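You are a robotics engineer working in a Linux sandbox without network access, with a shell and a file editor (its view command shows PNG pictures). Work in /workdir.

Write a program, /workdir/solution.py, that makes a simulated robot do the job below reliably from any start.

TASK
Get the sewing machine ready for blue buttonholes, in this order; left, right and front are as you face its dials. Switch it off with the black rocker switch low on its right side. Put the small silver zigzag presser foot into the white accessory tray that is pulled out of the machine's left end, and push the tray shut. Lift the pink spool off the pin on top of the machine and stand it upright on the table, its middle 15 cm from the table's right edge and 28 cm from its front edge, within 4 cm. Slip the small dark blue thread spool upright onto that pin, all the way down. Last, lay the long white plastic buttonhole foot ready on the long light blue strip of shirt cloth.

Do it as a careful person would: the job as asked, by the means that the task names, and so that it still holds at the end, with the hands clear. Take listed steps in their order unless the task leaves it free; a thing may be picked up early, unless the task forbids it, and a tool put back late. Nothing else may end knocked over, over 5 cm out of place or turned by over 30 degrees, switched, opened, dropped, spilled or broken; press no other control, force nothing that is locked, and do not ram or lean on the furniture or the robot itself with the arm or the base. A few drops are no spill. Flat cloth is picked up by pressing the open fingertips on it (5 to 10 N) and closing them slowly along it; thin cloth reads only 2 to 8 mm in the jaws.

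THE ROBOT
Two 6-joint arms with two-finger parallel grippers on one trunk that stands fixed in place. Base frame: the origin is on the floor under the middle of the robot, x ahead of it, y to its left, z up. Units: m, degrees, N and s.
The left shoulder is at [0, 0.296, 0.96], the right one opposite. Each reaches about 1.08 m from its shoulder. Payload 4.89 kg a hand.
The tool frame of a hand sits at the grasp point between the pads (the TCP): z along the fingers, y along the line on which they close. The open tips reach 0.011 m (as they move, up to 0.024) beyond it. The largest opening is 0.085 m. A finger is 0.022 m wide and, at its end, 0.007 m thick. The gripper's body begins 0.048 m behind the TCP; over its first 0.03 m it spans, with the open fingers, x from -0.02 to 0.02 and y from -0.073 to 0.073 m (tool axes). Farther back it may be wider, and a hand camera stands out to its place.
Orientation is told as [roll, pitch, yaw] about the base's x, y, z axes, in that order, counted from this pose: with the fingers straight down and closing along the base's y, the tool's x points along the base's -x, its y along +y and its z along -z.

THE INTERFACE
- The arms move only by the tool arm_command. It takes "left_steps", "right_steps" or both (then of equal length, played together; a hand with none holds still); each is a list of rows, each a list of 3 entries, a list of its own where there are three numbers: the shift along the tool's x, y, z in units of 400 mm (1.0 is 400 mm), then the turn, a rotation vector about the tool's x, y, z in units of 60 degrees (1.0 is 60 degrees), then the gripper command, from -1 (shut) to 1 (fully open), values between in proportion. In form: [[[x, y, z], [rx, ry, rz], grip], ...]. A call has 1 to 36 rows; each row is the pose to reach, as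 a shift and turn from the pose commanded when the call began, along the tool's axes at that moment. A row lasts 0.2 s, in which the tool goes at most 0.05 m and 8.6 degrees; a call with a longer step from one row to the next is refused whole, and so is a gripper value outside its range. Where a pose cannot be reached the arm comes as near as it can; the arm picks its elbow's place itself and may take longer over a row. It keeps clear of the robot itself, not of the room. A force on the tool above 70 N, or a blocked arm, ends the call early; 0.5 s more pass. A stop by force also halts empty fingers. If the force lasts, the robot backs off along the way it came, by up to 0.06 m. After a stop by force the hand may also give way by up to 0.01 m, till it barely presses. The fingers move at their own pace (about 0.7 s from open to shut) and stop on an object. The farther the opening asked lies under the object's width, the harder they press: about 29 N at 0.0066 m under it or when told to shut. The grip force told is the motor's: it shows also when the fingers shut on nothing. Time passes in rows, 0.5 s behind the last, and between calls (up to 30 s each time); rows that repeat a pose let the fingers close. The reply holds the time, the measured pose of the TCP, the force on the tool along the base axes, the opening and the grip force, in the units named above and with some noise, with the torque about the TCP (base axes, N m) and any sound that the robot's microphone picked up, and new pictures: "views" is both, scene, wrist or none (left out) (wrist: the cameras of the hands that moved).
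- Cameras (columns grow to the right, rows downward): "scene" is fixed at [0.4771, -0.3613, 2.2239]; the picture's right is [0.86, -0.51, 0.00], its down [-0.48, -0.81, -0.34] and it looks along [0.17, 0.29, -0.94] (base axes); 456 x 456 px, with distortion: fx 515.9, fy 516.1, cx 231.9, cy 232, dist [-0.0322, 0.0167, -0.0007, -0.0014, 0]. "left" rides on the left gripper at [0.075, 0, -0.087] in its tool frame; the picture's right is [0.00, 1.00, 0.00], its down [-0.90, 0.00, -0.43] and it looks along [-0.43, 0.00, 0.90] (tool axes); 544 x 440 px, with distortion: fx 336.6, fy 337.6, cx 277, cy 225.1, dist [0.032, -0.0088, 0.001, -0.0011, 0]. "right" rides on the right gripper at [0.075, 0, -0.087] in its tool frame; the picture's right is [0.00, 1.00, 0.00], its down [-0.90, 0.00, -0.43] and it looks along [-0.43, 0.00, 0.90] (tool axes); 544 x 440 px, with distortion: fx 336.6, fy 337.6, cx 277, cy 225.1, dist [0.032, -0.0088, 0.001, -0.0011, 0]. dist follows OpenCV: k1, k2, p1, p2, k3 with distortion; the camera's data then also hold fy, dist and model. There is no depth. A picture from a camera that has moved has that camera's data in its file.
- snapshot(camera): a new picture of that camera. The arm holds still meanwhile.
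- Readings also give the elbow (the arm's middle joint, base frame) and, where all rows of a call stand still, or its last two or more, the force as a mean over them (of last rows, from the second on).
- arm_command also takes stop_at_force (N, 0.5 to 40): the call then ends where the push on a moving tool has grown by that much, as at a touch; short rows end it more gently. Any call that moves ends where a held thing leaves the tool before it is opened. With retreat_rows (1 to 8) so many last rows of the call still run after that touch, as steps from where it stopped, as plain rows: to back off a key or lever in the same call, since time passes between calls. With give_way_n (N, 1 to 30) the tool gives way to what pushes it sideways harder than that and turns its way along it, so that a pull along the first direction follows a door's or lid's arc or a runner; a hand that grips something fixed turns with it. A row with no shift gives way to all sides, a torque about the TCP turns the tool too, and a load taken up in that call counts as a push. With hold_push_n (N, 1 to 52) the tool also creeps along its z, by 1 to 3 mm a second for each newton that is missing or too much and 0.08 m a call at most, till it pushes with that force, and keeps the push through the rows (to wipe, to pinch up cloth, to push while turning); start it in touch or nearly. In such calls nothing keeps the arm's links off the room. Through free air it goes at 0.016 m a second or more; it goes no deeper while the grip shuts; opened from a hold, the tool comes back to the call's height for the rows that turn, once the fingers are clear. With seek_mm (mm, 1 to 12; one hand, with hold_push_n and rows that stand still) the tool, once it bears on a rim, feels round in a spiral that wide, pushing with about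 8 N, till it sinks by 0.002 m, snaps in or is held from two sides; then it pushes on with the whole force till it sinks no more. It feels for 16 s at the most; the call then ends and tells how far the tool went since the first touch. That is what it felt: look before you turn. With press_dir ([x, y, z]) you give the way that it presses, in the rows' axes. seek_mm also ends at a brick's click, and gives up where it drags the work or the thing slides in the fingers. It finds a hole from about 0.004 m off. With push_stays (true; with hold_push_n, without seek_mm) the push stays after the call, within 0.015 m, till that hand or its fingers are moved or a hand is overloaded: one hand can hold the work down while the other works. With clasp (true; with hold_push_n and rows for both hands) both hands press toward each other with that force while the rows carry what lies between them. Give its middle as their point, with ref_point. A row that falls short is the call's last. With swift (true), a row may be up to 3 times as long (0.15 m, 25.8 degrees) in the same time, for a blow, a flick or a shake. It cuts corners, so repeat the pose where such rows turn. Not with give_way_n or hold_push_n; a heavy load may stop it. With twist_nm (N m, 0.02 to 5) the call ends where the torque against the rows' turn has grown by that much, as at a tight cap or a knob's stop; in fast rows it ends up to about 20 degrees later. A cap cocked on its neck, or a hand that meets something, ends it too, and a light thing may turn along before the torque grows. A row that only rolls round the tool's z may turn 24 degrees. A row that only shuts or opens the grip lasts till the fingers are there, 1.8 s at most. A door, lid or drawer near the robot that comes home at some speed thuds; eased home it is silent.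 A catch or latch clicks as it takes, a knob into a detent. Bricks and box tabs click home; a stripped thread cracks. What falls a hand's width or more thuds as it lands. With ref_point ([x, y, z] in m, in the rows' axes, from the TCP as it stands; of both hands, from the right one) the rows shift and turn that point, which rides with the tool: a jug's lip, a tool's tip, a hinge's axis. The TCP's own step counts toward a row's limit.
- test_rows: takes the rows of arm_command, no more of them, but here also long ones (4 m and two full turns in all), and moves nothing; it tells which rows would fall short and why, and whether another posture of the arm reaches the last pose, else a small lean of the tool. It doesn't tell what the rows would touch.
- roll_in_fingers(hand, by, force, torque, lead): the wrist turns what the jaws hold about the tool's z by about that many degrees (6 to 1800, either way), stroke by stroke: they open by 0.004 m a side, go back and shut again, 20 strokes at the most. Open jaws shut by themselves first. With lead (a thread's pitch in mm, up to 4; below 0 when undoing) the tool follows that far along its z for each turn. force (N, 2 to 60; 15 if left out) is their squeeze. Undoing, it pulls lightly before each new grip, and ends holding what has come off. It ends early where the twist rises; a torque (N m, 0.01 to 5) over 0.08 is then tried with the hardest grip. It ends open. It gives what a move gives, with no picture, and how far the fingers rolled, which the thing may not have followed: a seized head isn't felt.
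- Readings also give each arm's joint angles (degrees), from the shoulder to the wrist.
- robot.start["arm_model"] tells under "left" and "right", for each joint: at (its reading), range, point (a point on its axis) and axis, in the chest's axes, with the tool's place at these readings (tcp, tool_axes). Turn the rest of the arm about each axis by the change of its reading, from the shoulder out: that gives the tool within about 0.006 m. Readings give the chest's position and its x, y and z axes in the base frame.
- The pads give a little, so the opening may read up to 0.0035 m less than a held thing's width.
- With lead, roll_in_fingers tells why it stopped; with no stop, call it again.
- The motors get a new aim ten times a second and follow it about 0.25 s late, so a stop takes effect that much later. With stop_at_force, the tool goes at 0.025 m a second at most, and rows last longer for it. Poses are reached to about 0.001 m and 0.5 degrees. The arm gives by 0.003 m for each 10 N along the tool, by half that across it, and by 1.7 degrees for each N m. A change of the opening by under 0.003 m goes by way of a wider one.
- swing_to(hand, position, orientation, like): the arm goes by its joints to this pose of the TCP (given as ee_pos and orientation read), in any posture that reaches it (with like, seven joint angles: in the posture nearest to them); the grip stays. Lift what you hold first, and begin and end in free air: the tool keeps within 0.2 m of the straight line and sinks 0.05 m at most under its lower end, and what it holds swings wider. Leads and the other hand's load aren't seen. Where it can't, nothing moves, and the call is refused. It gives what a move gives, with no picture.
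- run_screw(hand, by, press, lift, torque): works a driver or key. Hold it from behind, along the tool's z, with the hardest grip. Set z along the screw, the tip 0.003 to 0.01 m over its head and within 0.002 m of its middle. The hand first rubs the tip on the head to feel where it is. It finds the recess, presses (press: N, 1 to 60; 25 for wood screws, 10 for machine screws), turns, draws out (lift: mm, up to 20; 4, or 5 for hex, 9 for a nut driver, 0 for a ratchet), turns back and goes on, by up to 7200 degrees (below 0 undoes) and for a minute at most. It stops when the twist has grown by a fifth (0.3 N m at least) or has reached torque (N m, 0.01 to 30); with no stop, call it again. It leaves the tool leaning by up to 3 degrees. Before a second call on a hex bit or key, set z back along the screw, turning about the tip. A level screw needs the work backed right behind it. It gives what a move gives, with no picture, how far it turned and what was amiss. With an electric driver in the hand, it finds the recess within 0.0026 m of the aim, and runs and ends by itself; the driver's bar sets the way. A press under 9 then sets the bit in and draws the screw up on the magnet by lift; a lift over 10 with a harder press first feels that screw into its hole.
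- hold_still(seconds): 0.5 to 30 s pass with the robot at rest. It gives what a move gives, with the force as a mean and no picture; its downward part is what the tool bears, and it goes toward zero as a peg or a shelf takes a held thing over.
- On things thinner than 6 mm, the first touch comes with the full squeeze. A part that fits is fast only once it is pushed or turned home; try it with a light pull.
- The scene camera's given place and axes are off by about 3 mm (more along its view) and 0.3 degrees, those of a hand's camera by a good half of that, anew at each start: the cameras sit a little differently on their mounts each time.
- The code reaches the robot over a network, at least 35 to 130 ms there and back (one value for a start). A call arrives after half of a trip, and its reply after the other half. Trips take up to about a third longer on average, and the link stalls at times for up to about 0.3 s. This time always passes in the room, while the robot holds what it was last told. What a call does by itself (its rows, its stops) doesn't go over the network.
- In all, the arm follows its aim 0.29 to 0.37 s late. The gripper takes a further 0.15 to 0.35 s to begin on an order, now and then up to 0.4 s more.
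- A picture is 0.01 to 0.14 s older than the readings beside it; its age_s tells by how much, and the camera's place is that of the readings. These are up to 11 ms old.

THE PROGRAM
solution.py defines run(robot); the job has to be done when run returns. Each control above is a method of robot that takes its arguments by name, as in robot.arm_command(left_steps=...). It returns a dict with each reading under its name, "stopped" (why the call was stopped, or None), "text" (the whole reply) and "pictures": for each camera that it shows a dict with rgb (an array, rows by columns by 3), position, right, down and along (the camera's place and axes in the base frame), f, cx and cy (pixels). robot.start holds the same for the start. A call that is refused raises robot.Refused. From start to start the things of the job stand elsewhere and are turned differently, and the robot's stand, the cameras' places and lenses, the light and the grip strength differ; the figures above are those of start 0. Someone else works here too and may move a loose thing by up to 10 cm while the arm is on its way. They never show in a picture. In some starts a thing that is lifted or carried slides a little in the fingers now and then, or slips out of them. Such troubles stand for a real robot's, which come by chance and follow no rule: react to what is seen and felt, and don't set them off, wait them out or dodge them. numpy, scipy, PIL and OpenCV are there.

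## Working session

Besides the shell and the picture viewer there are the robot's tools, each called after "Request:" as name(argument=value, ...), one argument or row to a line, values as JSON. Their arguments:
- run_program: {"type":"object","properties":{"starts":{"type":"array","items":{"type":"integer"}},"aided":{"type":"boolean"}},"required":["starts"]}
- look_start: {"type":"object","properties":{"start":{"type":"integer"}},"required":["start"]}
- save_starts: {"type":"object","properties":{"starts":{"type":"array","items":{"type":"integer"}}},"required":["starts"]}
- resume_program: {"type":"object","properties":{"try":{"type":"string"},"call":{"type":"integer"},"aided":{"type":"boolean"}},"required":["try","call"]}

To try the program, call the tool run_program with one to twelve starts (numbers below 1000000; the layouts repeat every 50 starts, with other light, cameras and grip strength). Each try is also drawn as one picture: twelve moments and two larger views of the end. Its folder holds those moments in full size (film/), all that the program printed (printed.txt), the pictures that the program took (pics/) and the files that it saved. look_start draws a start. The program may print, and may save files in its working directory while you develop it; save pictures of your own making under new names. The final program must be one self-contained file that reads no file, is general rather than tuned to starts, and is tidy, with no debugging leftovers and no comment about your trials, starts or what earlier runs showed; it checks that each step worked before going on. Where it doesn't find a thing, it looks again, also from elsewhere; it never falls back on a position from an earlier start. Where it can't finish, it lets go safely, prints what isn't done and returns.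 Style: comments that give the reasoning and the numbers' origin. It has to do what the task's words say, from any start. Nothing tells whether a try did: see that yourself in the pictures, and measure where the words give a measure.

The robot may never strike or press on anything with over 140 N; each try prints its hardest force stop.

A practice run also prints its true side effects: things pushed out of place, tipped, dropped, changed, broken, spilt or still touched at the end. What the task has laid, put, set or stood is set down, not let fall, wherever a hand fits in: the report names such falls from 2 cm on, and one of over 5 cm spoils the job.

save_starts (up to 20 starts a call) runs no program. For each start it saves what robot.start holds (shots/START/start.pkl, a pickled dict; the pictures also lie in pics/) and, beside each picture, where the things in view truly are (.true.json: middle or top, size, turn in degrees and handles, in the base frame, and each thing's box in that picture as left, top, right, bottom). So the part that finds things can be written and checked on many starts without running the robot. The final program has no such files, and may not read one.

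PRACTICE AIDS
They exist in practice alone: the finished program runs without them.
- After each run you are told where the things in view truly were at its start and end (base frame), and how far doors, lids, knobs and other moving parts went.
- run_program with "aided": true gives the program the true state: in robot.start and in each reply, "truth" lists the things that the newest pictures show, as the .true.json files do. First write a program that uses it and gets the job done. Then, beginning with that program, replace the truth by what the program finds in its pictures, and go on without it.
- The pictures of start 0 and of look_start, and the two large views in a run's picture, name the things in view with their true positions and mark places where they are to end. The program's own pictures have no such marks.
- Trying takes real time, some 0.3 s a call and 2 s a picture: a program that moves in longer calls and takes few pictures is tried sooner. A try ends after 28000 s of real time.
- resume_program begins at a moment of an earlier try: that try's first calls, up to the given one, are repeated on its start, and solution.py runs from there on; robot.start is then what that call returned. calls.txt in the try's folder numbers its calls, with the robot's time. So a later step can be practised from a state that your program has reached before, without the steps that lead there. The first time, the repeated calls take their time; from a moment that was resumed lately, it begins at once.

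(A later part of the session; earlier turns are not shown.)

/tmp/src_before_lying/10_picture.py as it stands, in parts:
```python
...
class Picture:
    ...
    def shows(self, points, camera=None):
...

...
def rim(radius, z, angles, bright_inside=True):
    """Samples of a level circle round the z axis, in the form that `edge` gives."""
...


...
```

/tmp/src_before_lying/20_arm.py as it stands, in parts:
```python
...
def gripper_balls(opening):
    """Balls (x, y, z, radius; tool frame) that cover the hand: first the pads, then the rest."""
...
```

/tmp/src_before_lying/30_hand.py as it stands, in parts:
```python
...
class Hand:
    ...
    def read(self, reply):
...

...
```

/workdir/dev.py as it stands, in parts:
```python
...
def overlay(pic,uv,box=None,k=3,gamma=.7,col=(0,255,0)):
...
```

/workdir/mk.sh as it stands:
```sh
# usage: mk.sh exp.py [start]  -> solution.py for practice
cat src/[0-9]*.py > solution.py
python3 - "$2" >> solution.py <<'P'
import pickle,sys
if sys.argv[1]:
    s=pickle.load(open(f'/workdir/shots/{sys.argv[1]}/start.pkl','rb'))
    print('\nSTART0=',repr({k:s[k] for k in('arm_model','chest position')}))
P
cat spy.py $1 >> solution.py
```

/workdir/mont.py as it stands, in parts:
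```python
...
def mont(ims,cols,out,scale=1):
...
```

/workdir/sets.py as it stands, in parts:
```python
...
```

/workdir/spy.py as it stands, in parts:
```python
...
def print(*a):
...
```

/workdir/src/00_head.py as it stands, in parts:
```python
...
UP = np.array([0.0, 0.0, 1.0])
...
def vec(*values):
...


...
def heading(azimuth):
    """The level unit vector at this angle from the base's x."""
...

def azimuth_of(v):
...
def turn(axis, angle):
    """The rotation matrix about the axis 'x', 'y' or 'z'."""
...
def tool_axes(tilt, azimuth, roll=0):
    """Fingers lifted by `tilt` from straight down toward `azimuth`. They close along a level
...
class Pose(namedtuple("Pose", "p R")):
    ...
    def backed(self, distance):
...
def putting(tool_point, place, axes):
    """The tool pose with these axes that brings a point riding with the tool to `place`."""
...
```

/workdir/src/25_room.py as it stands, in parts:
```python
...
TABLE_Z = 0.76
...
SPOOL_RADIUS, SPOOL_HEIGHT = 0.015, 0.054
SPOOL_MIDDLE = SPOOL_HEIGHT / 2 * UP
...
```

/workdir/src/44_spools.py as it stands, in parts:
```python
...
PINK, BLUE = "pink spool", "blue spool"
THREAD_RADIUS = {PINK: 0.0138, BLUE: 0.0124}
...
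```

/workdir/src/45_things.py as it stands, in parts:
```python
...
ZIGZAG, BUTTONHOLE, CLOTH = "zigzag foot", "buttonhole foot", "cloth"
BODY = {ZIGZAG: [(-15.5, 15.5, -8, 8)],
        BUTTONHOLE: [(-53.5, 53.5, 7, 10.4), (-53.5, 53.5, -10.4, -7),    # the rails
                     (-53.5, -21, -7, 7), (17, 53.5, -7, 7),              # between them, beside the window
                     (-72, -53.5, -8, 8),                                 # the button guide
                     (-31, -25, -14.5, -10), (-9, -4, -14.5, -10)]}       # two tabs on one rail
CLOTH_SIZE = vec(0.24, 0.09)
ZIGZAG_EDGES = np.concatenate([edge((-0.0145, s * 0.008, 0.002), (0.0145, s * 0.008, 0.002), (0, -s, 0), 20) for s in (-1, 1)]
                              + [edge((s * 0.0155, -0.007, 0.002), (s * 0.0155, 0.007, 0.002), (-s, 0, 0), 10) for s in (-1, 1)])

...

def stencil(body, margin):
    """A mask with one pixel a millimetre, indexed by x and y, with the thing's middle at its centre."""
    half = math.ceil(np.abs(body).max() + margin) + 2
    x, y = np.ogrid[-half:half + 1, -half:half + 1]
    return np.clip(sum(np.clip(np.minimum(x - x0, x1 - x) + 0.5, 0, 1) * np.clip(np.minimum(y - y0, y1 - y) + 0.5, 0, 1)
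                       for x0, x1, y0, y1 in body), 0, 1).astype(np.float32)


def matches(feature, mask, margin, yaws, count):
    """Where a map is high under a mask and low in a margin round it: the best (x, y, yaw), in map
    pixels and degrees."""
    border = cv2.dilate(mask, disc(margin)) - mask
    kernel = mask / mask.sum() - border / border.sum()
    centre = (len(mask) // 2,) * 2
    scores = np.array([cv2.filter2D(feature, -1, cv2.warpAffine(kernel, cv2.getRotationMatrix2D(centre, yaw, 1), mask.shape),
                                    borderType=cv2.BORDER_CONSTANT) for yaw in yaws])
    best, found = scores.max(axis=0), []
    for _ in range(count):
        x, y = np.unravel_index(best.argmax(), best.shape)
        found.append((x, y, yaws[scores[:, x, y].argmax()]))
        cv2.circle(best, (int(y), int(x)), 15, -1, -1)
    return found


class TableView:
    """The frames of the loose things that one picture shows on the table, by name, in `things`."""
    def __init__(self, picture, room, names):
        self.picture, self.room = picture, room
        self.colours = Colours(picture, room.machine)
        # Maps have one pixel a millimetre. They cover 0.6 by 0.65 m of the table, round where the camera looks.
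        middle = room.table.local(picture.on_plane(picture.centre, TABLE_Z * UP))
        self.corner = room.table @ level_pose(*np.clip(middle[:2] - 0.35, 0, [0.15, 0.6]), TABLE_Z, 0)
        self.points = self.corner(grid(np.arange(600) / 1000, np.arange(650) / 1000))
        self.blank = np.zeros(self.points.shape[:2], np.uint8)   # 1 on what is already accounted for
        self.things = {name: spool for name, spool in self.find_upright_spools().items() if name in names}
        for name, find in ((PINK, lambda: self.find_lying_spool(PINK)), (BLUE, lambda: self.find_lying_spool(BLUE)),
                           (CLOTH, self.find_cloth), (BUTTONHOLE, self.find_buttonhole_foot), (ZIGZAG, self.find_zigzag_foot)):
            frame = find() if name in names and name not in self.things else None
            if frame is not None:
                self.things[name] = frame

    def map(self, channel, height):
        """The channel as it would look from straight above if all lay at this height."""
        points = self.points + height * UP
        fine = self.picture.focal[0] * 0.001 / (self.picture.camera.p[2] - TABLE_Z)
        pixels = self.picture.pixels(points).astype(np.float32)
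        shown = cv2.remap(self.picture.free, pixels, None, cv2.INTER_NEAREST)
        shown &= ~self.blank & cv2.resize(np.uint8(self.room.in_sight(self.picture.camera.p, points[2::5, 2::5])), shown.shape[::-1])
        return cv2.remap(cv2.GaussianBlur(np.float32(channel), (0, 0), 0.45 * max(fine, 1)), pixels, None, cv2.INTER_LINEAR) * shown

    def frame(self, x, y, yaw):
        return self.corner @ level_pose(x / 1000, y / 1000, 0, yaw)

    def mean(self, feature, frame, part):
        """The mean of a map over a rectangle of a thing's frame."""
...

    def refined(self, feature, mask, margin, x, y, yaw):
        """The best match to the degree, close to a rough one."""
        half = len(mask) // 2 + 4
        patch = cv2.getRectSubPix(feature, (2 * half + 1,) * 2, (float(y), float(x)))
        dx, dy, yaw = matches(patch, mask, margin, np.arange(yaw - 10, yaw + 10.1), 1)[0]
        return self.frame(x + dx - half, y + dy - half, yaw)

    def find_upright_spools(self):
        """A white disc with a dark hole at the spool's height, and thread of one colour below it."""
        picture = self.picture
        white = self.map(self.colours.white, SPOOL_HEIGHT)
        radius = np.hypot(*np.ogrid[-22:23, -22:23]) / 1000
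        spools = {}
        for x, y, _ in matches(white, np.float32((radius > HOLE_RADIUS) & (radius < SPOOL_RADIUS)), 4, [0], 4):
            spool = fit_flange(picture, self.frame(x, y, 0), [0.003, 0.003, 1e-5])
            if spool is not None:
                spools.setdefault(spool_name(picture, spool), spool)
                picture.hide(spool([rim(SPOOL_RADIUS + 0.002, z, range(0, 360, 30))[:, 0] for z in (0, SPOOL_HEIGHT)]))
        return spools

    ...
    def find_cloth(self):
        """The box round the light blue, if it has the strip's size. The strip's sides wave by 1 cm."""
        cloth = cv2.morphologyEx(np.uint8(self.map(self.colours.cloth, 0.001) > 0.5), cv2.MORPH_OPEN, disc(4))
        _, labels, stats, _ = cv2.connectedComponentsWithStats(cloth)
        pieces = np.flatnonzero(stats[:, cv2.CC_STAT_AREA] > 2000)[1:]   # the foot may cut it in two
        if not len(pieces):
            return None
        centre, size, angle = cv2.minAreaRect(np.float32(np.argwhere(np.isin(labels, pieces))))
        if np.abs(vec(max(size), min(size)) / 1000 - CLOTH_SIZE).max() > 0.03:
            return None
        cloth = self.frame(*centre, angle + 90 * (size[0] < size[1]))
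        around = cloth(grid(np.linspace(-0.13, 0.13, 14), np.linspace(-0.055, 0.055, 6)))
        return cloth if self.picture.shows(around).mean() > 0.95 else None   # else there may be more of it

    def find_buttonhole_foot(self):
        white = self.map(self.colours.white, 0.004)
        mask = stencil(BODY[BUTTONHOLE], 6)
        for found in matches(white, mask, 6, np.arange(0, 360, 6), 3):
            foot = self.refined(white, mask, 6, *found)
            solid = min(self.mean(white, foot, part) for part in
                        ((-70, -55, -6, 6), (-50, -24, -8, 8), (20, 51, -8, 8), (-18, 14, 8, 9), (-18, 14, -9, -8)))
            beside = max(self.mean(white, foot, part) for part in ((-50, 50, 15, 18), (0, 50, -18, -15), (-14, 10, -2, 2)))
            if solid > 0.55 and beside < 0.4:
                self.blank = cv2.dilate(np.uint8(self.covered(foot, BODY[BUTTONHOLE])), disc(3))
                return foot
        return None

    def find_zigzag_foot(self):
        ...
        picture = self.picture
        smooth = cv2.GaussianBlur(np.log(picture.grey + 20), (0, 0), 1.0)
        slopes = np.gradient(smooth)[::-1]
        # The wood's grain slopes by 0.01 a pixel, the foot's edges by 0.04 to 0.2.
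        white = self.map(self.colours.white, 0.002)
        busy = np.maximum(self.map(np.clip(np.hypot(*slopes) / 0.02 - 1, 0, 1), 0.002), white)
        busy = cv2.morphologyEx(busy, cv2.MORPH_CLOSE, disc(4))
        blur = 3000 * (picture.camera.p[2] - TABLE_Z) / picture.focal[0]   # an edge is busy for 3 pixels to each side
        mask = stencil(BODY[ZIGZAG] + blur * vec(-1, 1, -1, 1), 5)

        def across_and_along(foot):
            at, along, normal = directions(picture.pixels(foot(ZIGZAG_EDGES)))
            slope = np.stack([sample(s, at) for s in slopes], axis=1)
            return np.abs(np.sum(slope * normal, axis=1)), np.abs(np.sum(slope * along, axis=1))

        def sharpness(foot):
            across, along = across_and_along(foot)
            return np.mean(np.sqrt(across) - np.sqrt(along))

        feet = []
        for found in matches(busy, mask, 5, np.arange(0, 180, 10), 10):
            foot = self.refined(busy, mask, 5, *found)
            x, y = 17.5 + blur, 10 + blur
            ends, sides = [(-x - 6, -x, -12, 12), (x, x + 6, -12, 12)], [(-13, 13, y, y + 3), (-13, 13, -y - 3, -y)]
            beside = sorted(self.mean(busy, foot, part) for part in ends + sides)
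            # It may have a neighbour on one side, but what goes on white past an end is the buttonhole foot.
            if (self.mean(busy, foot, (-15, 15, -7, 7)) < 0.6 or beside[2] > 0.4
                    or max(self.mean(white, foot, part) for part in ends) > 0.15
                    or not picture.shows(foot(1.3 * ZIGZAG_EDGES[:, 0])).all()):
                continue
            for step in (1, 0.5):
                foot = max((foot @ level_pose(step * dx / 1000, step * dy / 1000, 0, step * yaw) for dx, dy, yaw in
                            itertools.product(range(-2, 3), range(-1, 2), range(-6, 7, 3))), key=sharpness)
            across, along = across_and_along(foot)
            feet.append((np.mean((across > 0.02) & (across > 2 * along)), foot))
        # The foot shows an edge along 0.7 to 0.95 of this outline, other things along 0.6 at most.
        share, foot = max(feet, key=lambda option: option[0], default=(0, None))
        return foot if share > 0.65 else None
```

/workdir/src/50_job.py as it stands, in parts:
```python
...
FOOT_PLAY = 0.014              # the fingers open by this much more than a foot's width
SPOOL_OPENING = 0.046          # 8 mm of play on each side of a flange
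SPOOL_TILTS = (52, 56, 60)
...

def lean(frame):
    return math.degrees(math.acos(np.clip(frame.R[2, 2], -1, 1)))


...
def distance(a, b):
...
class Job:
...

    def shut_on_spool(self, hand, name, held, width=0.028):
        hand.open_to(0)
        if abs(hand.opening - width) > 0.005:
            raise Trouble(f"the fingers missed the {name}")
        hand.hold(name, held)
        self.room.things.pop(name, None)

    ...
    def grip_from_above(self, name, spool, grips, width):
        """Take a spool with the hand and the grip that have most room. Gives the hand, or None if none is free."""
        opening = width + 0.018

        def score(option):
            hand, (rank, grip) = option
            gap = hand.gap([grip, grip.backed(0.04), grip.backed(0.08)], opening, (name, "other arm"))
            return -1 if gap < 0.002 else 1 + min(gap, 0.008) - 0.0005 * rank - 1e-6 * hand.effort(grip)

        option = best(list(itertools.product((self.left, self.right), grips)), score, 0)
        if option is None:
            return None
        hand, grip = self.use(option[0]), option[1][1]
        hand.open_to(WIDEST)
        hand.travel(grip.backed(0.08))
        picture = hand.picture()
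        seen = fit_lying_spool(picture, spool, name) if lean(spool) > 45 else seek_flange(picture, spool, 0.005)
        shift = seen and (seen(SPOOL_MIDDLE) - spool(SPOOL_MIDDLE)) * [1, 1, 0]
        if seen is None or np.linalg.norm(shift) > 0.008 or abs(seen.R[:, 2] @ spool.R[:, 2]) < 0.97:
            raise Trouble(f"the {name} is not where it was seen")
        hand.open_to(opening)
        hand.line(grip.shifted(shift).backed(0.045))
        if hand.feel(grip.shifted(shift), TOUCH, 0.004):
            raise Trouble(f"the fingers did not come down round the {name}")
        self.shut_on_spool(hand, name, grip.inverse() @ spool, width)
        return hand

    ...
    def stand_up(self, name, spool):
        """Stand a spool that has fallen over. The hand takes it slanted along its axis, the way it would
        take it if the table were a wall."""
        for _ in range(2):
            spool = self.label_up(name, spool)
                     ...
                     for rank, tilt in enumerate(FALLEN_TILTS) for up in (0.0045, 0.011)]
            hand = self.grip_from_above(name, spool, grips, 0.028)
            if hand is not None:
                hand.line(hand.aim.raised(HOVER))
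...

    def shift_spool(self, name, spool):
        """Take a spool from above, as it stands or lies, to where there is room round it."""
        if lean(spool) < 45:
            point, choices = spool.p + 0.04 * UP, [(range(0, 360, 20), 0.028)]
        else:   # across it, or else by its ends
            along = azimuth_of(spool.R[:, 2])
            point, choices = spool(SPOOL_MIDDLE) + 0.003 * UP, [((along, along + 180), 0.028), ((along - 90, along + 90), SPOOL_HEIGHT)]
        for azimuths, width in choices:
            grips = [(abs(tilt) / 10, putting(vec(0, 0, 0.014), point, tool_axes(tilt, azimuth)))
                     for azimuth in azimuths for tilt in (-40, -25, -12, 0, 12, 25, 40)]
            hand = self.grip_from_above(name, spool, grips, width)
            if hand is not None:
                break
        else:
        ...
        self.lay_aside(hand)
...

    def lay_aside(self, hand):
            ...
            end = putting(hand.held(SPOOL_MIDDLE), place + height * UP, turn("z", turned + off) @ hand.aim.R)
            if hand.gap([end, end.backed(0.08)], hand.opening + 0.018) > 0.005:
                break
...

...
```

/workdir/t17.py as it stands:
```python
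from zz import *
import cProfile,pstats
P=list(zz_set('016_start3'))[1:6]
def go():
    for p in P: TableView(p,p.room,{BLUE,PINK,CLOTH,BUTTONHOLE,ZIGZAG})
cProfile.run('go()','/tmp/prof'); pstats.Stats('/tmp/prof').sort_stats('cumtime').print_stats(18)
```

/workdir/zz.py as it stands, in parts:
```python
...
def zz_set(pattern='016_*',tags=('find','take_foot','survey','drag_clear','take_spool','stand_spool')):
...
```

```bash
cd /workdir; python3 - <<'E'
p='src/45_things.py'; s=open(p).read()
a=s.index("    def refined(self"); b=s.index("    def find_upright_spools")
s=s[:a]+'''    def search(self, feature, mask, yaws, count):
        """The frames where a map best matches a mask: first roughly, at half the size, then to the degree."""
        def halved(image, first=0):
            return cv2.GaussianBlur(image, (0, 0), 0.8)[first::2, first::2]

        half = len(mask) // 2 + 4
        for x, y, yaw in matches(halved(feature), halved(mask, half % 2), MARGIN // 2, yaws, count):
            patch = cv2.getRectSubPix(feature, (2 * half + 1,) * 2, (2.0 * y, 2.0 * x))
            dx, dy, yaw = matches(patch, mask, MARGIN, np.arange(yaw - 10, yaw + 10.1), 1)[0]
            yield self.frame(2 * x + dx - half, 2 * y + dy - half, yaw)

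'''+s[b:]
s=s.replace("cv2.circle(best, (int(y), int(x)), 15, -1, -1)","cv2.circle(best, (int(y), int(x)), 3 * margin, -1, -1)")
s=s.replace('''        mask = stencil(BODY[BUTTONHOLE], 6)
        for found in matches(white, mask, 6, np.arange(0, 360, 6), 3):
            foot = self.refined(white, mask, 6, *found)
''','''        for foot in self.search(white, stencil(BODY[BUTTONHOLE]), np.arange(0, 360, 6), 3):
''')
s=s.replace('''        mask = stencil(BODY[ZIGZAG] + blur * vec(-1, 1, -1, 1), 5)
''','')
s=s.replace('''        for found in matches(busy, mask, 5, np.arange(0, 180, 10), 10):
            foot = self.refined(busy, mask, 5, *found)
''','''        for foot in self.search(busy, stencil(BODY[ZIGZAG] + blur * vec(-1, 1, -1, 1)), np.arange(0, 180, 10), 10):
''')
s=s.replace("def stencil(body, margin):","def stencil(body):").replace("np.abs(body).max() + margin) + 2","np.abs(body).max() + MARGIN) + 2")
s=s.replace("CLOTH_SIZE = vec(0.24, 0.09)\n","CLOTH_SIZE = vec(0.24, 0.09)\nMARGIN = 6   # mm of bare ground round a foot that count in the search for it\n")
s=s.replace("SPOOL_RADIUS)), 4, [0], 4):","SPOOL_RADIUS)), 5, [0], 4):")
a=s.index("    def map(self"); b=s.index("    def frame(self")
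s=s[:a]+'''    def map(self, channel, height):
        """The channel as it would look from straight above if all lay at this height; 0 where that is hidden."""
        picture = self.picture
        if height not in self.projections:
            points = self.points + height * UP
            in_sight = np.uint8(self.room.in_sight(picture.camera.p, points[2::5, 2::5]))
            self.projections[height] = np.float32(picture.pixels(points)), cv2.resize(in_sight, self.blank.shape[::-1])
        pixels, in_sight = self.projections[height]
        shown = cv2.remap(picture.free, pixels, None, cv2.INTER_NEAREST) & in_sight & ~self.blank
        fine = picture.focal[0] * 0.001 / (picture.camera.p[2] - TABLE_Z)
        return cv2.remap(cv2.GaussianBlur(np.float32(channel), (0, 0), 0.45 * max(fine, 1)), pixels, None, cv2.INTER_LINEAR) * shown

'''+s[b:]
s=s.replace("        self.things = {name: spool for","        self.projections = {}\n        self.things = {name: spool for")
s=s.replace("self.map(self.colours.cloth, 0.001)","self.map(self.colours.cloth, 0.002)")
open(p,'w').write(s)

p='src/50_job.py'; s=open(p).read()
def between(a,b,new):
    global s
    i=s.index(a); j=s.index(b,i); s=s[:i]+new+s[j:]
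between("    def shift_spool(self","            hand = self.grip_from_above(name, spool, grips, width)",'''    def shift_spool(self, name, spool):
        """Take a spool from above, as it stands or lies, to where there is room round it."""
        if lean(spool) < 45:
            point, choices = spool.p + 0.04 * UP, [(range(0, 360, 20), 0.028, [0])]
        else:   # across it, where need be off its middle, or else by its ends
            along = azimuth_of(spool.R[:, 2])
            point, choices = spool(SPOOL_MIDDLE), [((along, along + 180), 0.028, [0, -0.015, 0.015]),
                                                   ((along - 90, along + 90), SPOOL_HEIGHT, [0, -0.006, 0.006])]
        for azimuths, width, offsets in choices:
            grips = [((abs(tilt) + abs(cant)) / 10 + 200 * abs(off),
                      over_table(putting(vec(0, 0, 0.012), point + off * heading(azimuth), tool_axes(tilt, azimuth) @ turn("x", cant)), width))
                     for azimuth, off, tilt, cant in itertools.product(azimuths, offsets, (0, -15, 15, -35, 35), (0, -12, 12))]
''')
s=s.replace('''def lean(frame):''','''def over_table(grip, width):
    """The grip, drawn back as far as it takes for the pads to stay 1.5 mm over the table."""
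    pads = np.vstack([gripper_balls(opening)[0] for opening in (width, width + SPOOL_PLAY)])
    low = np.min(grip(pads[:, :3])[:, 2] - 1.4 * pads[:, 3]) - TABLE_Z - 0.0015   # their corners stand out of the balls
    return grip.backed(min(low, 0) / grip.R[2, 2])


def lean(frame):''')
s=s.replace("SPOOL_OPENING = 0.046          # 8 mm of play on each side of a flange","SPOOL_WIDTH, SPOOL_PLAY = 0.028, 0.018   # the opening on the thread; this much more leaves 8 mm beside each flange\nSPOOL_OPENING = SPOOL_WIDTH + SPOOL_PLAY")
s=s.replace("width=0.028","width=SPOOL_WIDTH").replace("grips, 0.028)","grips, SPOOL_WIDTH)").replace("), 0.028, [","), SPOOL_WIDTH, [").replace("width + 0.018","width + SPOOL_PLAY").replace("opening + 0.018","opening + SPOOL_PLAY")
open(p,'w').write(s)
E
python3 t17.py | cut -c1-130 | grep "(go)"
cat > t18.py <<'E'
# all things in all table pictures of some runs: misses and errors
from zz import *
import collections
k=int(sys.argv[1]); N={ZIGZAG:'zigzag presser foot',BUTTONHOLE:'white buttonhole foot',CLOTH:'shirt placket strip'}; C=collections.defaultdict(list); n=0
for pat in sys.argv[2:]:
  for p in zz_set(pat):
    n+=1
    if n%2!=k: continue
    free=p.free.copy()
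    try: v=TableView(p,p.room,{BLUE,PINK,CLOTH,BUTTONHOLE,ZIGZAG})
    except Trouble: continue
    p.free=free
    for name in(BLUE,PINK,CLOTH,BUTTONHOLE,ZIGZAG):
        ts=[t for t in p.log['truth'] or [] if t['name']==N.get(name,'thread spool') and t['centre'][2]<.8]; f=v.things.get(name)
        if f is not None:
            m=f(SPOOL_MIDDLE) if name in THREAD_RADIUS else f.p
            e=min([distance(m,np.array(t['centre'])) for t in ts],default=9); C[name].append(e)
            if e>(.012 if name==CLOTH else .005): print('FALSE',name,p.path,round(e,3),round(lean(f)))
        elif name in N and ts:
            t=ts[0]; r={ZIGZAG:.022,BUTTONHOLE:.075,CLOTH:.13}[name]; pts=np.array(t['centre'])+rim(r,0,range(0,360,20))[:,0]
            if p.shows(pts).all() and p.room.in_sight(p.camera.p,pts).all(): print('MISS',name,p.path,p.log['tag'][-20:],np.linalg.norm(p.camera.p-t['centre']).round(2))
print({k:(len(v),np.percentile(np.array(v)*1000,[50,90,100]).round(1).tolist()) for k,v in C.items()})
E
export OMP_NUM_THREADS=1; time (python3 t18.py 0 '016_*' '018_*' '019_*' & python3 t18.py 1 '016_*' '018_*' '019_*'; wait)
```

```text
        1    0.012    0.012    9.770    9.770 /workdir/t17.py:4(go)
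MISS zigzag foot runs/016_start20/pics/017_right survey 0.59
FALSE pink spool runs/019_start4/pics/062_right 0.009 90
{'blue spool': (31, [0.6, 1.2, 1.5]), 'cloth': (35, [2.1, 2.7, 3.1]), 'buttonhole foot': (80, [1.9, 3.1, 4.2]), 'zigzag foot': (31, [1.2, 1.8, 2.1]), 'pink spool': (41, [0.7, 1.3, 9.0])}
FALSE zigzag foot runs/019_start4/pics/112_right 0.2 0
{'blue spool': (30, [0.5, 0.9, 1.8]), 'cloth': (36, [1.9, 2.9, 3.3]), 'buttonhole foot': (80, [1.9, 3.3, 4.2]), 'zigzag foot': (34, [0.9, 1.8, 200.1]), 'pink spool': (43, [0.7, 1.3, 3.7])}
real	3m21.353s
user	6m29.090s
sys	0m2.409s
```

```bash
cd /workdir; cat > t16.py <<'E'
from zz import *
from mont import mont
ims=[]
for p in zz_set('019_*',('find',)):
    if not p.path.endswith('112_right'): continue
    v=TableView(p,p.room,{BLUE,PINK,CLOTH,BUTTONHOLE,ZIGZAG}); f=v.things[ZIGZAG]
    uv=p.pixels(f(ZIGZAG_EDGES[:,0])); c=uv.mean(0).astype(int); w=v.map(v.colours.white,.002)
    print([v.mean(w,f,q) for q in((-26,-20,-12,12),(20,26,-12,12),(-13,13,12,15),(-13,13,-15,-12))])
    ims.append(overlay(p,uv,(c[0]-70,c[1]-50,c[0]+70,c[1]+80),3))
mont(ims,1,'v/a.png',1)
E
python3 t16.py
```

```text
[np.float32(0.0), np.float32(0.0), np.float32(0.7395976), np.float32(0.0)]
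```

View /workdir/v/a.png

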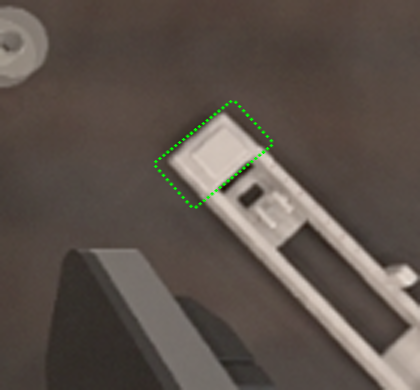

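```bash
cd /workdir; python3 - <<'E'
p='src/45_things.py'; s=open(p).read()
s=s.replace('''            feet.append((np.mean((across > 0.02) & (across > 2 * along)), foot))
''','''            doubt = 0.12 * (max(self.mean(white, foot, part) for part in sides) > 0.15)   # it may be that foot's end
            feet.append((np.mean((across > 0.02) & (across > 2 * along)) - doubt, foot))
''')
open(p,'w').write(s)
E
python3 t16.py 2>&1 | tail -1; python3 t18.py 0 016_start9;  python3 t18.py 1 016_start9; echo "" > e0.py; bash mk.sh e0.py; python3 -m pyflakes solution.py 2>&1 | head
```

```text
KeyError: 'zigzag foot'
{'blue spool': (3, [0.3, 0.5, 0.5]), 'cloth': (2, [2.0, 2.5, 2.6]), 'buttonhole foot': (8, [2.2, 3.2, 3.9]), 'zigzag foot': (4, [1.2, 1.9, 2.0]), 'pink spool': (4, [0.7, 1.1, 1.3])}
{'blue spool': (2, [0.3, 0.5, 0.5]), 'cloth': (3, [1.9, 2.3, 2.3]), 'buttonhole foot': (6, [2.2, 3.0, 3.2]), 'zigzag foot': (4, [1.4, 1.8, 1.8]), 'pink spool': (3, [0.5, 0.9, 1.0])}
python3.13: No module named pyflakes
```

Request:
run_program(
  starts=[60],
)

```text
start 60: the program ran to its end; ended at 424 s after 211 calls; force stops 0; side effects: none; picture: runs/020_start60/film.png
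truly, at the start (base frame, m): power switch middle [0.724, -0.099, 0.818], turned to 12.0 degrees (shut -12.0, open 12.0); zigzag presser foot middle [0.453, 0.221, 0.763], turned -133.0 degrees; accessory tray top [0.729, 0.262, 0.782], turned -90.0 degrees; accessory tray middle [0.721, 0.304, 0.812], slid to 0.1 (shut 0.0, open 0.1); thread spool middle [0.77, -0.026, 1.081], turned -59.0 degrees; table right end top [0.585, 0.09, 0.76], turned -90.0 degrees; thread spool middle [0.481, 0.031, 0.787], turned 82.0 degrees; spool pin top [0.77, -0.026, 1.054], turned -90.0 degrees; white buttonhole foot middle [0.51, 0.172, 0.764], turned 96.0 degrees; shirt placket strip middle [0.332, 0.115, 0.761]; stitch dial middle [0.681, -0.046, 1.0], turned to -60.0 degrees (shut -100.0, open 100.0); winder spindle middle [0.726, -0.056, 1.06], turned to -0.0 degrees (shut 0.0, open 360.0); bobbin winder middle [0.726, -0.049, 1.056], slid to 0.0 (shut 0.0, open 0.01)
truly, at the end (base frame, m): power switch middle [0.724, -0.099, 0.818], turned to -12.0 degrees (shut -12.0, open 12.0); accessory tray middle [0.721, 0.204, 0.812], slid to 0.0 (shut 0.0, open 0.1); thread spool middle [0.551, 0.059, 0.787], turned -4.0 degrees; table right end top [0.585, 0.09, 0.76], turned -90.0 degrees; thread spool middle [0.768, -0.026, 1.081], turned 7.0 degrees; spool pin top [0.77, -0.026, 1.054], turned -90.0 degrees; white buttonhole foot middle [0.33, 0.104, 0.765], turned -4.0 degrees; shirt placket strip middle [0.332, 0.115, 0.761]; thread tension dial middle [0.684, 0.113, 1.008], turned to 0.0 degrees (shut -50.0, open 50.0)
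truly, parts that move: power switch turns from -12 (shut) to 12 (open) degrees: 12 at the start, -12 to 12 on the way, -12 at the end; accessory tray slides from 0 (shut) to 100 (open) mm: 100 at the start, -0 to 100 on the way, 0 at the end; stitch dial turns from -100 (shut) to 100 (open) degrees: -60 at the start, -60 to -60 on the way, -60 at the end; winder spindle turns from 0 (shut) to 360 (open) degrees: -0 at the start, -0 to -0 on the way, -0 at the end; bobbin winder slides from 0 (shut) to 10 (open) mm: 0 at the start, 0 to 0 on the way, 0 at the end; thread tension dial turns from -50 (shut) to 50 (open) degrees: -0 at the start, -0 to -0 on the way, 0 at the end; reverse key slides from 0 (shut) to 3 (open) mm: -0 at the start, -0 to -0 on the way, -0 at the end; start and stop key slides from 0 (shut) to 3 (open) mm: -0 at the start, -0 to -0 on the way, -0 at the end
Trouble: the zigzag foot slipped out of the fingers.
All steps are done.
```

```bash
cd /workdir; ls; wc -l src/*.py; cat mk.sh; ls runs | tail -30
```

```text
aided.py
calib.pkl
calib_test.py
dev.py
e0.py
e1.py
e2.py
e3.py
e4.py
e5.py
e6.py
e7.py
e8.py
ev.sh
geo.py
kin.py
learn.py
mk.sh
mont.py
pics
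reach.py
runlog.py
runs
sets.py
setup.py
short.sh
shots
solution.py
spy.py
src
start0
t1.py
t10.py
t11.py
t12.py
t13.py
t13b.py
t14.py
t15.py
t16.py
t17.py
t18.py
t2.py
t3.py
t4.py
t5.py
t6.py
t7.py
t8.py
t9.py
tab.py
truth.py
v
zz.py
zz2.py
zz3.py
zz4.py
   122 src/00_head.py
   154 src/10_picture.py
   120 src/20_arm.py
    82 src/25_room.py
   296 src/30_hand.py
   134 src/40_machine.py
    56 src/42_parts.py
   128 src/44_spools.py
   198 src/45_things.py
   729 src/50_job.py
  2019 total
# usage: mk.sh exp.py [start]  -> solution.py for practice
cat src/[0-9]*.py > solution.py
python3 - "$2" >> solution.py <<'P'
import pickle,sys
if sys.argv[1]:
    s=pickle.load(open(f'/workdir/shots/{sys.argv[1]}/start.pkl','rb'))
    print('\nSTART0=',repr({k:s[k] for k in('arm_model','chest position')}))
P
cat spy.py $1 >> solution.py
013_start0
013_start13
013_start2
013_start20
013_start21
013_start3
013_start38
013_start4
013_start5
013_start6
013_start7
013_start9
014_start38
015_start38
016_start0
016_start13
016_start2
016_start20
016_start21
016_start3
016_start38
016_start4
016_start5
016_start6
016_start7
016_start9
017_start2
018_start4
019_start4
020_start60
```

```bash
cd /workdir; cat src/00_head.py src/10_picture.py src/20_arm.py
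```

```text
"""Get the sewing machine ready for blue buttonholes.

Lengths are in metres and angles in degrees. Sizes of the machine and of its parts were measured
on them; where anything stands is found anew in the pictures.
"""
import itertools
import math
from collections import namedtuple

import cv2
import numpy as np
from scipy.ndimage import gaussian_filter1d, grey_closing, map_coordinates
from scipy.optimize import least_squares
from scipy.spatial.transform import Rotation


class Trouble(Exception):
    """A step cannot be carried out or did not work."""


class Unreachable(Trouble):
    """No free way leads there; nothing has moved."""


class Slipped(Trouble):
    """What a hand held has left it."""

    def __init__(self, name, place):
        super().__init__(f"the {name} slipped out of the fingers")
        self.name, self.place = name, place


# ---------------------------------------------------------------------------------------------
# Geometry
# ---------------------------------------------------------------------------------------------

UP = np.array([0.0, 0.0, 1.0])
FINGERS_DOWN = np.diag([-1.0, 1.0, -1.0])   # the tool's axes at orientation [0, 0, 0]


def vec(*values):
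    return np.array(values, float)


def unit(v):
    return v / np.linalg.norm(v, axis=-1, keepdims=True)


def heading(azimuth):
    """The level unit vector at this angle from the base's x."""
    return vec(math.cos(math.radians(azimuth)), math.sin(math.radians(azimuth)), 0)


def azimuth_of(v):
    return math.degrees(math.atan2(v[1], v[0]))


def turn(axis, angle):
    """The rotation matrix about the axis 'x', 'y' or 'z'."""
    c, s = math.cos(math.radians(angle)), math.sin(math.radians(angle))
    return np.array({"x": [[1, 0, 0], [0, c, -s], [0, s, c]],
                     "y": [[c, 0, s], [0, 1, 0], [-s, 0, c]],
                     "z": [[c, -s, 0], [s, c, 0], [0, 0, 1]]}[axis], float)


def spin(rotation_vector):
    return Rotation.from_rotvec(rotation_vector, degrees=True).as_matrix()


def rotation_vector(matrix):
    return Rotation.from_matrix(matrix).as_rotvec(degrees=True)


def tool_axes(tilt, azimuth, roll=0):
    """Fingers lifted by `tilt` from straight down toward `azimuth`. They close along a level
    line, with the camera below them at roll 0 and above them at roll 180."""
    return turn("z", azimuth) @ turn("y", -tilt) @ FINGERS_DOWN @ turn("z", roll)


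class Pose(namedtuple("Pose", "p R")):
    """A frame: its origin, and its axes as the columns of R."""

    def __call__(self, local):
        return np.asarray(local, float) @ self.R.T + self.p

    def local(self, points):
        return (np.asarray(points, float) - self.p) @ self.R

    def shifted(self, shift):
        return Pose(self.p + shift, self.R)

    def raised(self, height):
        return self.shifted(height * UP)

    def backed(self, distance):
        return self.shifted(-distance * self.R[:, 2])

    def __matmul__(self, inner):
        return Pose(self(inner.p), self.R @ inner.R)

    def inverse(self):
        return Pose(-self.p @ self.R, self.R.T)

    @property
    def yaw(self):
        return azimuth_of(self.R[:, 0])


def level_pose(x, y, z, yaw):
    return Pose(vec(x, y, z), turn("z", yaw))


def grid(xs, ys, z=0.0):
    """Points at one height, indexed by x and y."""
    return np.stack(np.broadcast_arrays(np.asarray(xs, float)[:, None], np.asarray(ys, float), z), axis=-1)


def putting(tool_point, place, axes):
    """The tool pose with these axes that brings a point riding with the tool to `place`."""
    return Pose(place - axes @ tool_point, axes)


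# ---------------------------------------------------------------------------------------------
# Pictures, and fitting the outline of a known thing to them
# ---------------------------------------------------------------------------------------------

class Picture:
    """A picture with its camera's pose (x right, y down, z along the view)."""

    def __init__(self, data, mount_error=None):
        self.rgb = np.asarray(data["rgb"], np.float32)
        axes = np.column_stack([data["right"], data["down"], data["along"]])
        self.camera = Pose(np.array(data["position"], float), Rotation.from_matrix(axes).as_matrix())
        self.mount_error = mount_error or Pose(np.zeros(3), np.eye(3))
        self.camera = self.camera @ self.mount_error
        self.focal = vec(data["f"], data.get("fy", data["f"]))
        self.centre = vec(data["cx"], data["cy"])
        self.distortion = np.array(data.get("dist", np.zeros(5)), float)
        self.size = vec(*self.rgb.shape[1::-1])
        self.grey = self.rgb.mean(axis=2)
        self.shade = np.sqrt(self.grey)   # the grain is about even in this, and dark edges count more
        self.free = np.ones(self.grey.shape, np.uint8)   # 0 where the own hand is in the way

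    def pixels(self, points, camera=None):
        """Where points of the base frame show."""
        seen = (camera or self.camera).local(points)
        depth = np.maximum(seen[..., 2], 1e-3)
        # The distortion's polynomial folds back far outside the picture, hence the clipping.
        x, y = np.clip(seen[..., 0] / depth, -1.5, 1.5), np.clip(seen[..., 1] / depth, -1.5, 1.5)
        k1, k2, p1, p2, k3 = self.distortion
        r2 = x * x + y * y
        radial = 1 + r2 * (k1 + r2 * (k2 + r2 * k3))
        bent = np.stack([x * radial + 2 * p1 * x * y + p2 * (r2 + 2 * x * x),
                         y * radial + 2 * p2 * x * y + p1 * (r2 + 2 * y * y)], axis=-1)
        return bent * self.focal + self.centre

    def rays(self, pixels):
        pixels = np.asarray(pixels, float)
        flat = cv2.undistortPoints(((pixels - self.centre) / self.focal).reshape(-1, 1, 2),
                                   np.eye(3), self.distortion).reshape(pixels.shape)
        return np.concatenate([flat, np.ones_like(flat[..., :1])], axis=-1) @ self.camera.R.T

    def on_plane(self, pixels, point, normal=UP):
        """Where the pixels' rays meet the plane through `point`."""
        rays = self.rays(pixels)
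        return self.camera.p + rays * ((point - self.camera.p) @ normal / (rays @ normal))[..., None]

    def hide(self, points, camera=None):
        """Mark the hull of these points as not showing what lies behind them."""
        cv2.fillConvexPoly(self.free, cv2.convexHull(np.int32(self.pixels(points, camera)).reshape(-1, 2)), 0)

    def shows(self, points, camera=None):
        return nearest(self.free, self.pixels(points, camera)) > 0

    def ratio(self, a, b):
        """The logarithm of the ratio of two colour channels (0 red, 1 green, 2 blue). It does not
        change with the brightness, and a colour cast only shifts it."""
        smooth = cv2.GaussianBlur(self.rgb, (0, 0), 0.8) + 6   # the 6 quiets the grain in black
        return np.log(smooth[..., a] / smooth[..., b])

    def purple(self):
        """The panel reads about 0.5 in red and 0.1 in blue over green; wood is as red but lacks the
        blue, and the machine's white stays under 0.2 in both."""
        red, blue = self.ratio(0, 1), self.ratio(2, 1)
        return (red + blue > 0.3) & (red > 0.15) & (blue > -0.12)


def nearest(channel, pixels):
    """The channel's values at these pixels; 0 outside the picture."""
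    column, row = np.rint(pixels[..., 0]).astype(int), np.rint(pixels[..., 1]).astype(int)
    inside = (column >= 0) & (column < channel.shape[1]) & (row >= 0) & (row < channel.shape[0])
    return channel[row * inside, column * inside] * inside


def sample(channel, pixels):
    return map_coordinates(channel, [pixels[..., 1], pixels[..., 0]], order=1, mode="nearest")


def disc(radius):
    return cv2.getStructuringElement(cv2.MORPH_ELLIPSE, (2 * radius + 1,) * 2)


def edge(a, b, bright, count):
    """Samples of the straight edge from a to b. Each is three points: one on the edge, one just
    farther along it and one just beside it, in the direction `bright`."""
    a, b = np.array(a, float), np.array(b, float)
    at = a + np.linspace(0, 1, count)[:, None] * (b - a)
    return np.stack([at, at + 1e-4 * unit(b - a), at + 1e-4 * unit(np.array(bright, float))], axis=1)


def rim(radius, z, angles, bright_inside=True):
    """Samples of a level circle round the z axis, in the form that `edge` gives."""
    angles = np.radians(angles)
    out = np.stack([np.cos(angles), np.sin(angles), np.zeros_like(angles)], axis=1)
    at = radius * out + z * UP
    return np.stack([at, at + 1e-4 * np.cross(UP, out), at + (-1e-4 if bright_inside else 1e-4) * out], axis=1)


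def directions(samples):
    """The places of projected edge samples, and unit vectors along them and to their bright side."""
    at = samples[:, 0]
    along = unit(samples[:, 1] - at + 1e-12)
    normal = along[:, ::-1] * [1, -1]
    return at, along, normal * np.sign(np.sum(normal * (samples[:, 2] - at), axis=1))[:, None]


def step_across(channel, samples, width):
    """How much brighter it is `width` pixels to the bright side of each sample than to the other."""
    at, _, normal = directions(samples)
    return sample(channel, at + width * normal) - sample(channel, at - width * normal)


def find_edges(channel, samples, reach, contrast):
    """Search `reach` pixels to both sides of each projected sample for the steepest rise toward
    its bright side. Gives the places, the normals and which samples showed a rise of `contrast`."""
    at, along, normal = directions(samples)
    offsets = np.arange(-reach - 2, reach + 2.1, 0.5)
    line = at[:, None] + offsets[:, None] * normal[:, None]
    profile = np.mean([sample(channel, line + k * along[:, None]) for k in (-1, 0, 1)], axis=0)
    # With this smoothing a sharp step of height h gives a slope of about h / 4 a sample.
    rise = 4 * gaussian_filter1d(profile, 1.3, axis=1, order=1)[:, 3:-3]
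    rows, peak = np.arange(len(at)), np.argmax(rise[:, 1:-1], axis=1) + 1
    before, top, after = rise[rows, peak - 1], rise[rows, peak], rise[rows, peak + 1]
    shift = 0.5 * (before - after) / np.minimum(before - 2 * top + after, -1e-9)
    place = at + (offsets[peak + 3] + 0.5 * np.clip(shift, -1, 1))[:, None] * normal
    inside = np.all((place >= 2) & (place <= vec(*channel.shape[::-1]) - 3), axis=1)
    return place, normal, inside & (top >= np.maximum(before, after)) & (top > contrast)


Fit = namedtuple("Fit", "values support")


def fit_outline(views, start, spread, reaches, tolerance=1.0):
    """Move an outline till it lies on the pictures' edges.

    views:   (channel, contrast, function from the parameters to projected edge samples)
    spread:  how far each parameter is expected to be off; it holds those that the edges don't fix
    reaches: search widths in pixels, coarse to fine
    Gives the parameters and the share of the samples that end within `tolerance` of an edge."""
    start, spread = np.array(start, float), np.array(spread, float)
    steps = np.zeros(len(start))
    for reach in reaches:
        found = [find_edges(channel, outline(start + steps * spread), reach, contrast)
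                 for channel, contrast, outline in views]

        def misses(trial):
            return np.concatenate([np.sum((outline(start + trial * spread)[:, 0] - place) * normal, axis=1)[seen]
                                   for (_, _, outline), (place, normal, seen) in zip(views, found)])

        # Cauchy's loss lets edges of other things, which some samples catch, count for little.
        steps = least_squares(lambda trial: np.r_[misses(trial), 0.3 * trial], steps,
                              loss="cauchy", f_scale=max(0.4, reach / 5), max_nfev=30).x
    total = sum(len(seen) for _, _, seen in found)
    return Fit(start + steps * spread, np.sum(np.abs(misses(steps)) < tolerance) / total)


# ---------------------------------------------------------------------------------------------
# The arms: reach, and clearance from the room
# ---------------------------------------------------------------------------------------------

WIDEST = 0.085
FINGER_HALF_WIDTH = 0.011
FINGER_THICKNESS = 0.0075
MIRROR = np.diag([1.0, -1.0, 1.0])


def tip_length(opening):
    """How far the fingertips reach beyond the TCP. They swing on links of 57.5 mm, which gives
    the 11 mm (open) and 24 mm (shut) of the robot's data."""
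    return math.sqrt(0.0575 ** 2 - (opening / 2 - 0.0057) ** 2) - 0.033


def gripper_balls(opening):
    """Balls (x, y, z, radius; tool frame) that cover the hand: first the pads, then the rest."""
    tip, half = tip_length(opening), opening / 2
    pads = [(x, side * (half + 0.004), tip - back, 0.004)
            for side in (-1, 1) for x in (-0.007, 0.007) for back in (0.004, 0.016, 0.03)]
    rest = [(0, 0, -0.11, 0.04), (-0.04, 0, -0.115, 0.022), (0.08, 0, -0.095, 0.026), (0.055, 0, -0.12, 0.015)]
    for side in (-1, 1):
        rest += [(0, side * 0.058, -0.072, 0.016), (0, side * 0.018, -0.085, 0.028)]
        for x in (-1, 1):
            rest += [(x * 0.013, side * (half + 0.0075), tip - 0.0445, 0.0065),
                     (x * 0.013, side * (half / 2 + 0.01), tip / 2 - 0.06, 0.0065),
                     (x * 0.008, side * (half + 0.0255), tip - 0.051, 0.0065)]
    return np.array(pads), np.array(rest)


class Arm:
    """Closed-form kinematics of one arm, with the elbow up and the wrist as at the start.

    The lengths come from robot.start["arm_model"]. The left arm is the right one's mirror image."""

    def __init__(self, start, side):
        model = start["arm_model"][side]
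        joints = [0, 1, 3, 4, 5, 6]   # the third of the seven readings is not a joint
        self.mirror = MIRROR if side == "left" else np.eye(3)
        points = (np.array(model["point"])[joints] + start["chest position"]) @ self.mirror
        tcp = (np.array(model["tcp"]) + start["chest position"]) @ self.mirror
        across = heading(model["at"][0] + 90)
        self.shoulder = points[0]
        self.limits = np.array(model["range"], float)[joints]
        self.limits[4, 1] = 125   # bent farther, the wrist swings the open fingers close under the forearm

        def in_plane(v):
            return np.linalg.norm(v - (v @ across) * across)

        self.upper, self.fore = in_plane(points[2] - points[1]), in_plane(points[3] - points[2])
        self.offset = (points[4] - points[0]) @ across
        tool_z = np.array(model["tool_axes"][2]) @ self.mirror
        self.hand = (tcp - points[4]) @ tool_z
        self.link = np.linalg.norm(tcp - self.hand * tool_z - points[4])

    def joints(self, pose, spare=0.006):
        """The joint angles for a pose, or None. `spare` of the stretch is kept, as the model is
        good to 6 mm only."""
        axes = self.mirror @ pose.R @ self.mirror
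        tool_x, tool_z = axes[:, 0], axes[:, 2]
        wrist = pose.p @ self.mirror - self.hand * tool_z - self.shoulder
        far = math.hypot(wrist[0], wrist[1])
        if far < self.offset + 0.1:
            return None
        pan = azimuth_of(wrist) - math.degrees(math.asin(self.offset / far))
        out, across = heading(pan), heading(pan + 90)
        z_out, z_across, z_up = tool_z @ out, tool_z @ across, tool_z[2]
        level = math.hypot(z_out, z_up)
        if level < 0.26:   # within 15 degrees of the wrist's dead point
            return None
        link_out, link_up = -z_up / level, z_out / level
        a, b = wrist @ out - self.link * link_out, wrist[2] - self.link * link_up
        stretch = math.hypot(a, b)
        if not 0.2 < stretch < self.upper + self.fore - spare:
            return None
        elbow = math.acos((stretch ** 2 - self.upper ** 2 - self.fore ** 2) / (2 * self.upper * self.fore))
        lift = math.atan2(a, b) - math.atan2(self.fore * math.sin(elbow), self.upper + self.fore * math.cos(elbow))
        back = -(link_out * out + link_up * UP)
        roll = math.atan2(-(back @ axes[:, 1]), back @ tool_x)
        angles = np.degrees([math.radians(pan), lift, elbow, lift + elbow + math.atan2(link_up, link_out),
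                             math.acos(z_across), roll])
        within = (angles > self.limits[:, 0] + 2) & (angles < self.limits[:, 1] - 2)
        return angles if within.all() else None

    def chain(self, angles):
        """The tool's pose and balls (x, y, z, radius) along the links, for these joint angles."""
        pan, lift, elbow, pitch, bend, roll = angles
        out, across = heading(pan), heading(pan + 90)

        def leaning(angle):
            return math.sin(math.radians(angle)) * out + math.cos(math.radians(angle)) * UP

        at_elbow = self.shoulder + self.upper * leaning(lift)
        at_pitch = at_elbow + self.fore * leaning(lift + elbow)
        link = leaning(lift + elbow - pitch + 90)
        at_bend = at_pitch + self.offset * across
        at_roll = at_bend + self.link * link
        tool_z = math.cos(math.radians(bend)) * across + math.sin(math.radians(bend)) * leaning(lift + elbow - pitch + 180)
        tool_x = -math.cos(math.radians(roll)) * link - math.sin(math.radians(roll)) * np.cross(tool_z, link)
        axes = np.column_stack([tool_x, np.cross(tool_z, tool_x), tool_z])
        inner = self.offset * across
        tubes = [(self.shoulder + inner, at_elbow + inner, 0.065, 5), (at_elbow, at_pitch, 0.05, 6),
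                 (at_pitch - 0.02 * across, at_bend, 0.045, 4), (at_bend - 0.02 * link, at_roll, 0.045, 4),
                 (at_roll - 0.02 * tool_z, at_roll + 0.1 * tool_z, 0.042, 4)]
        balls = np.vstack([np.c_[np.linspace(a, b, n) @ self.mirror, np.full(n, r)] for a, b, r, n in tubes])
        return Pose((at_roll + self.hand * tool_z) @ self.mirror, self.mirror @ axes @ self.mirror), balls


def box_gaps(balls, boxes, frame):
    """The gap of each ball to each box (rows of x, y and z limits in `frame`)."""
    centres = frame.local(balls[:, :3])[:, None]
    outside = np.maximum(boxes[:, 0::2] - centres, centres - boxes[:, 1::2])
    return np.linalg.norm(np.maximum(outside, 0), axis=2) + np.minimum(outside.max(axis=2), 0) - balls[:, 3:]


def ball_gaps(balls, others):
    return np.linalg.norm(balls[:, None, :3] - others[:, :3], axis=2) - balls[:, 3:] - others[:, 3]
```

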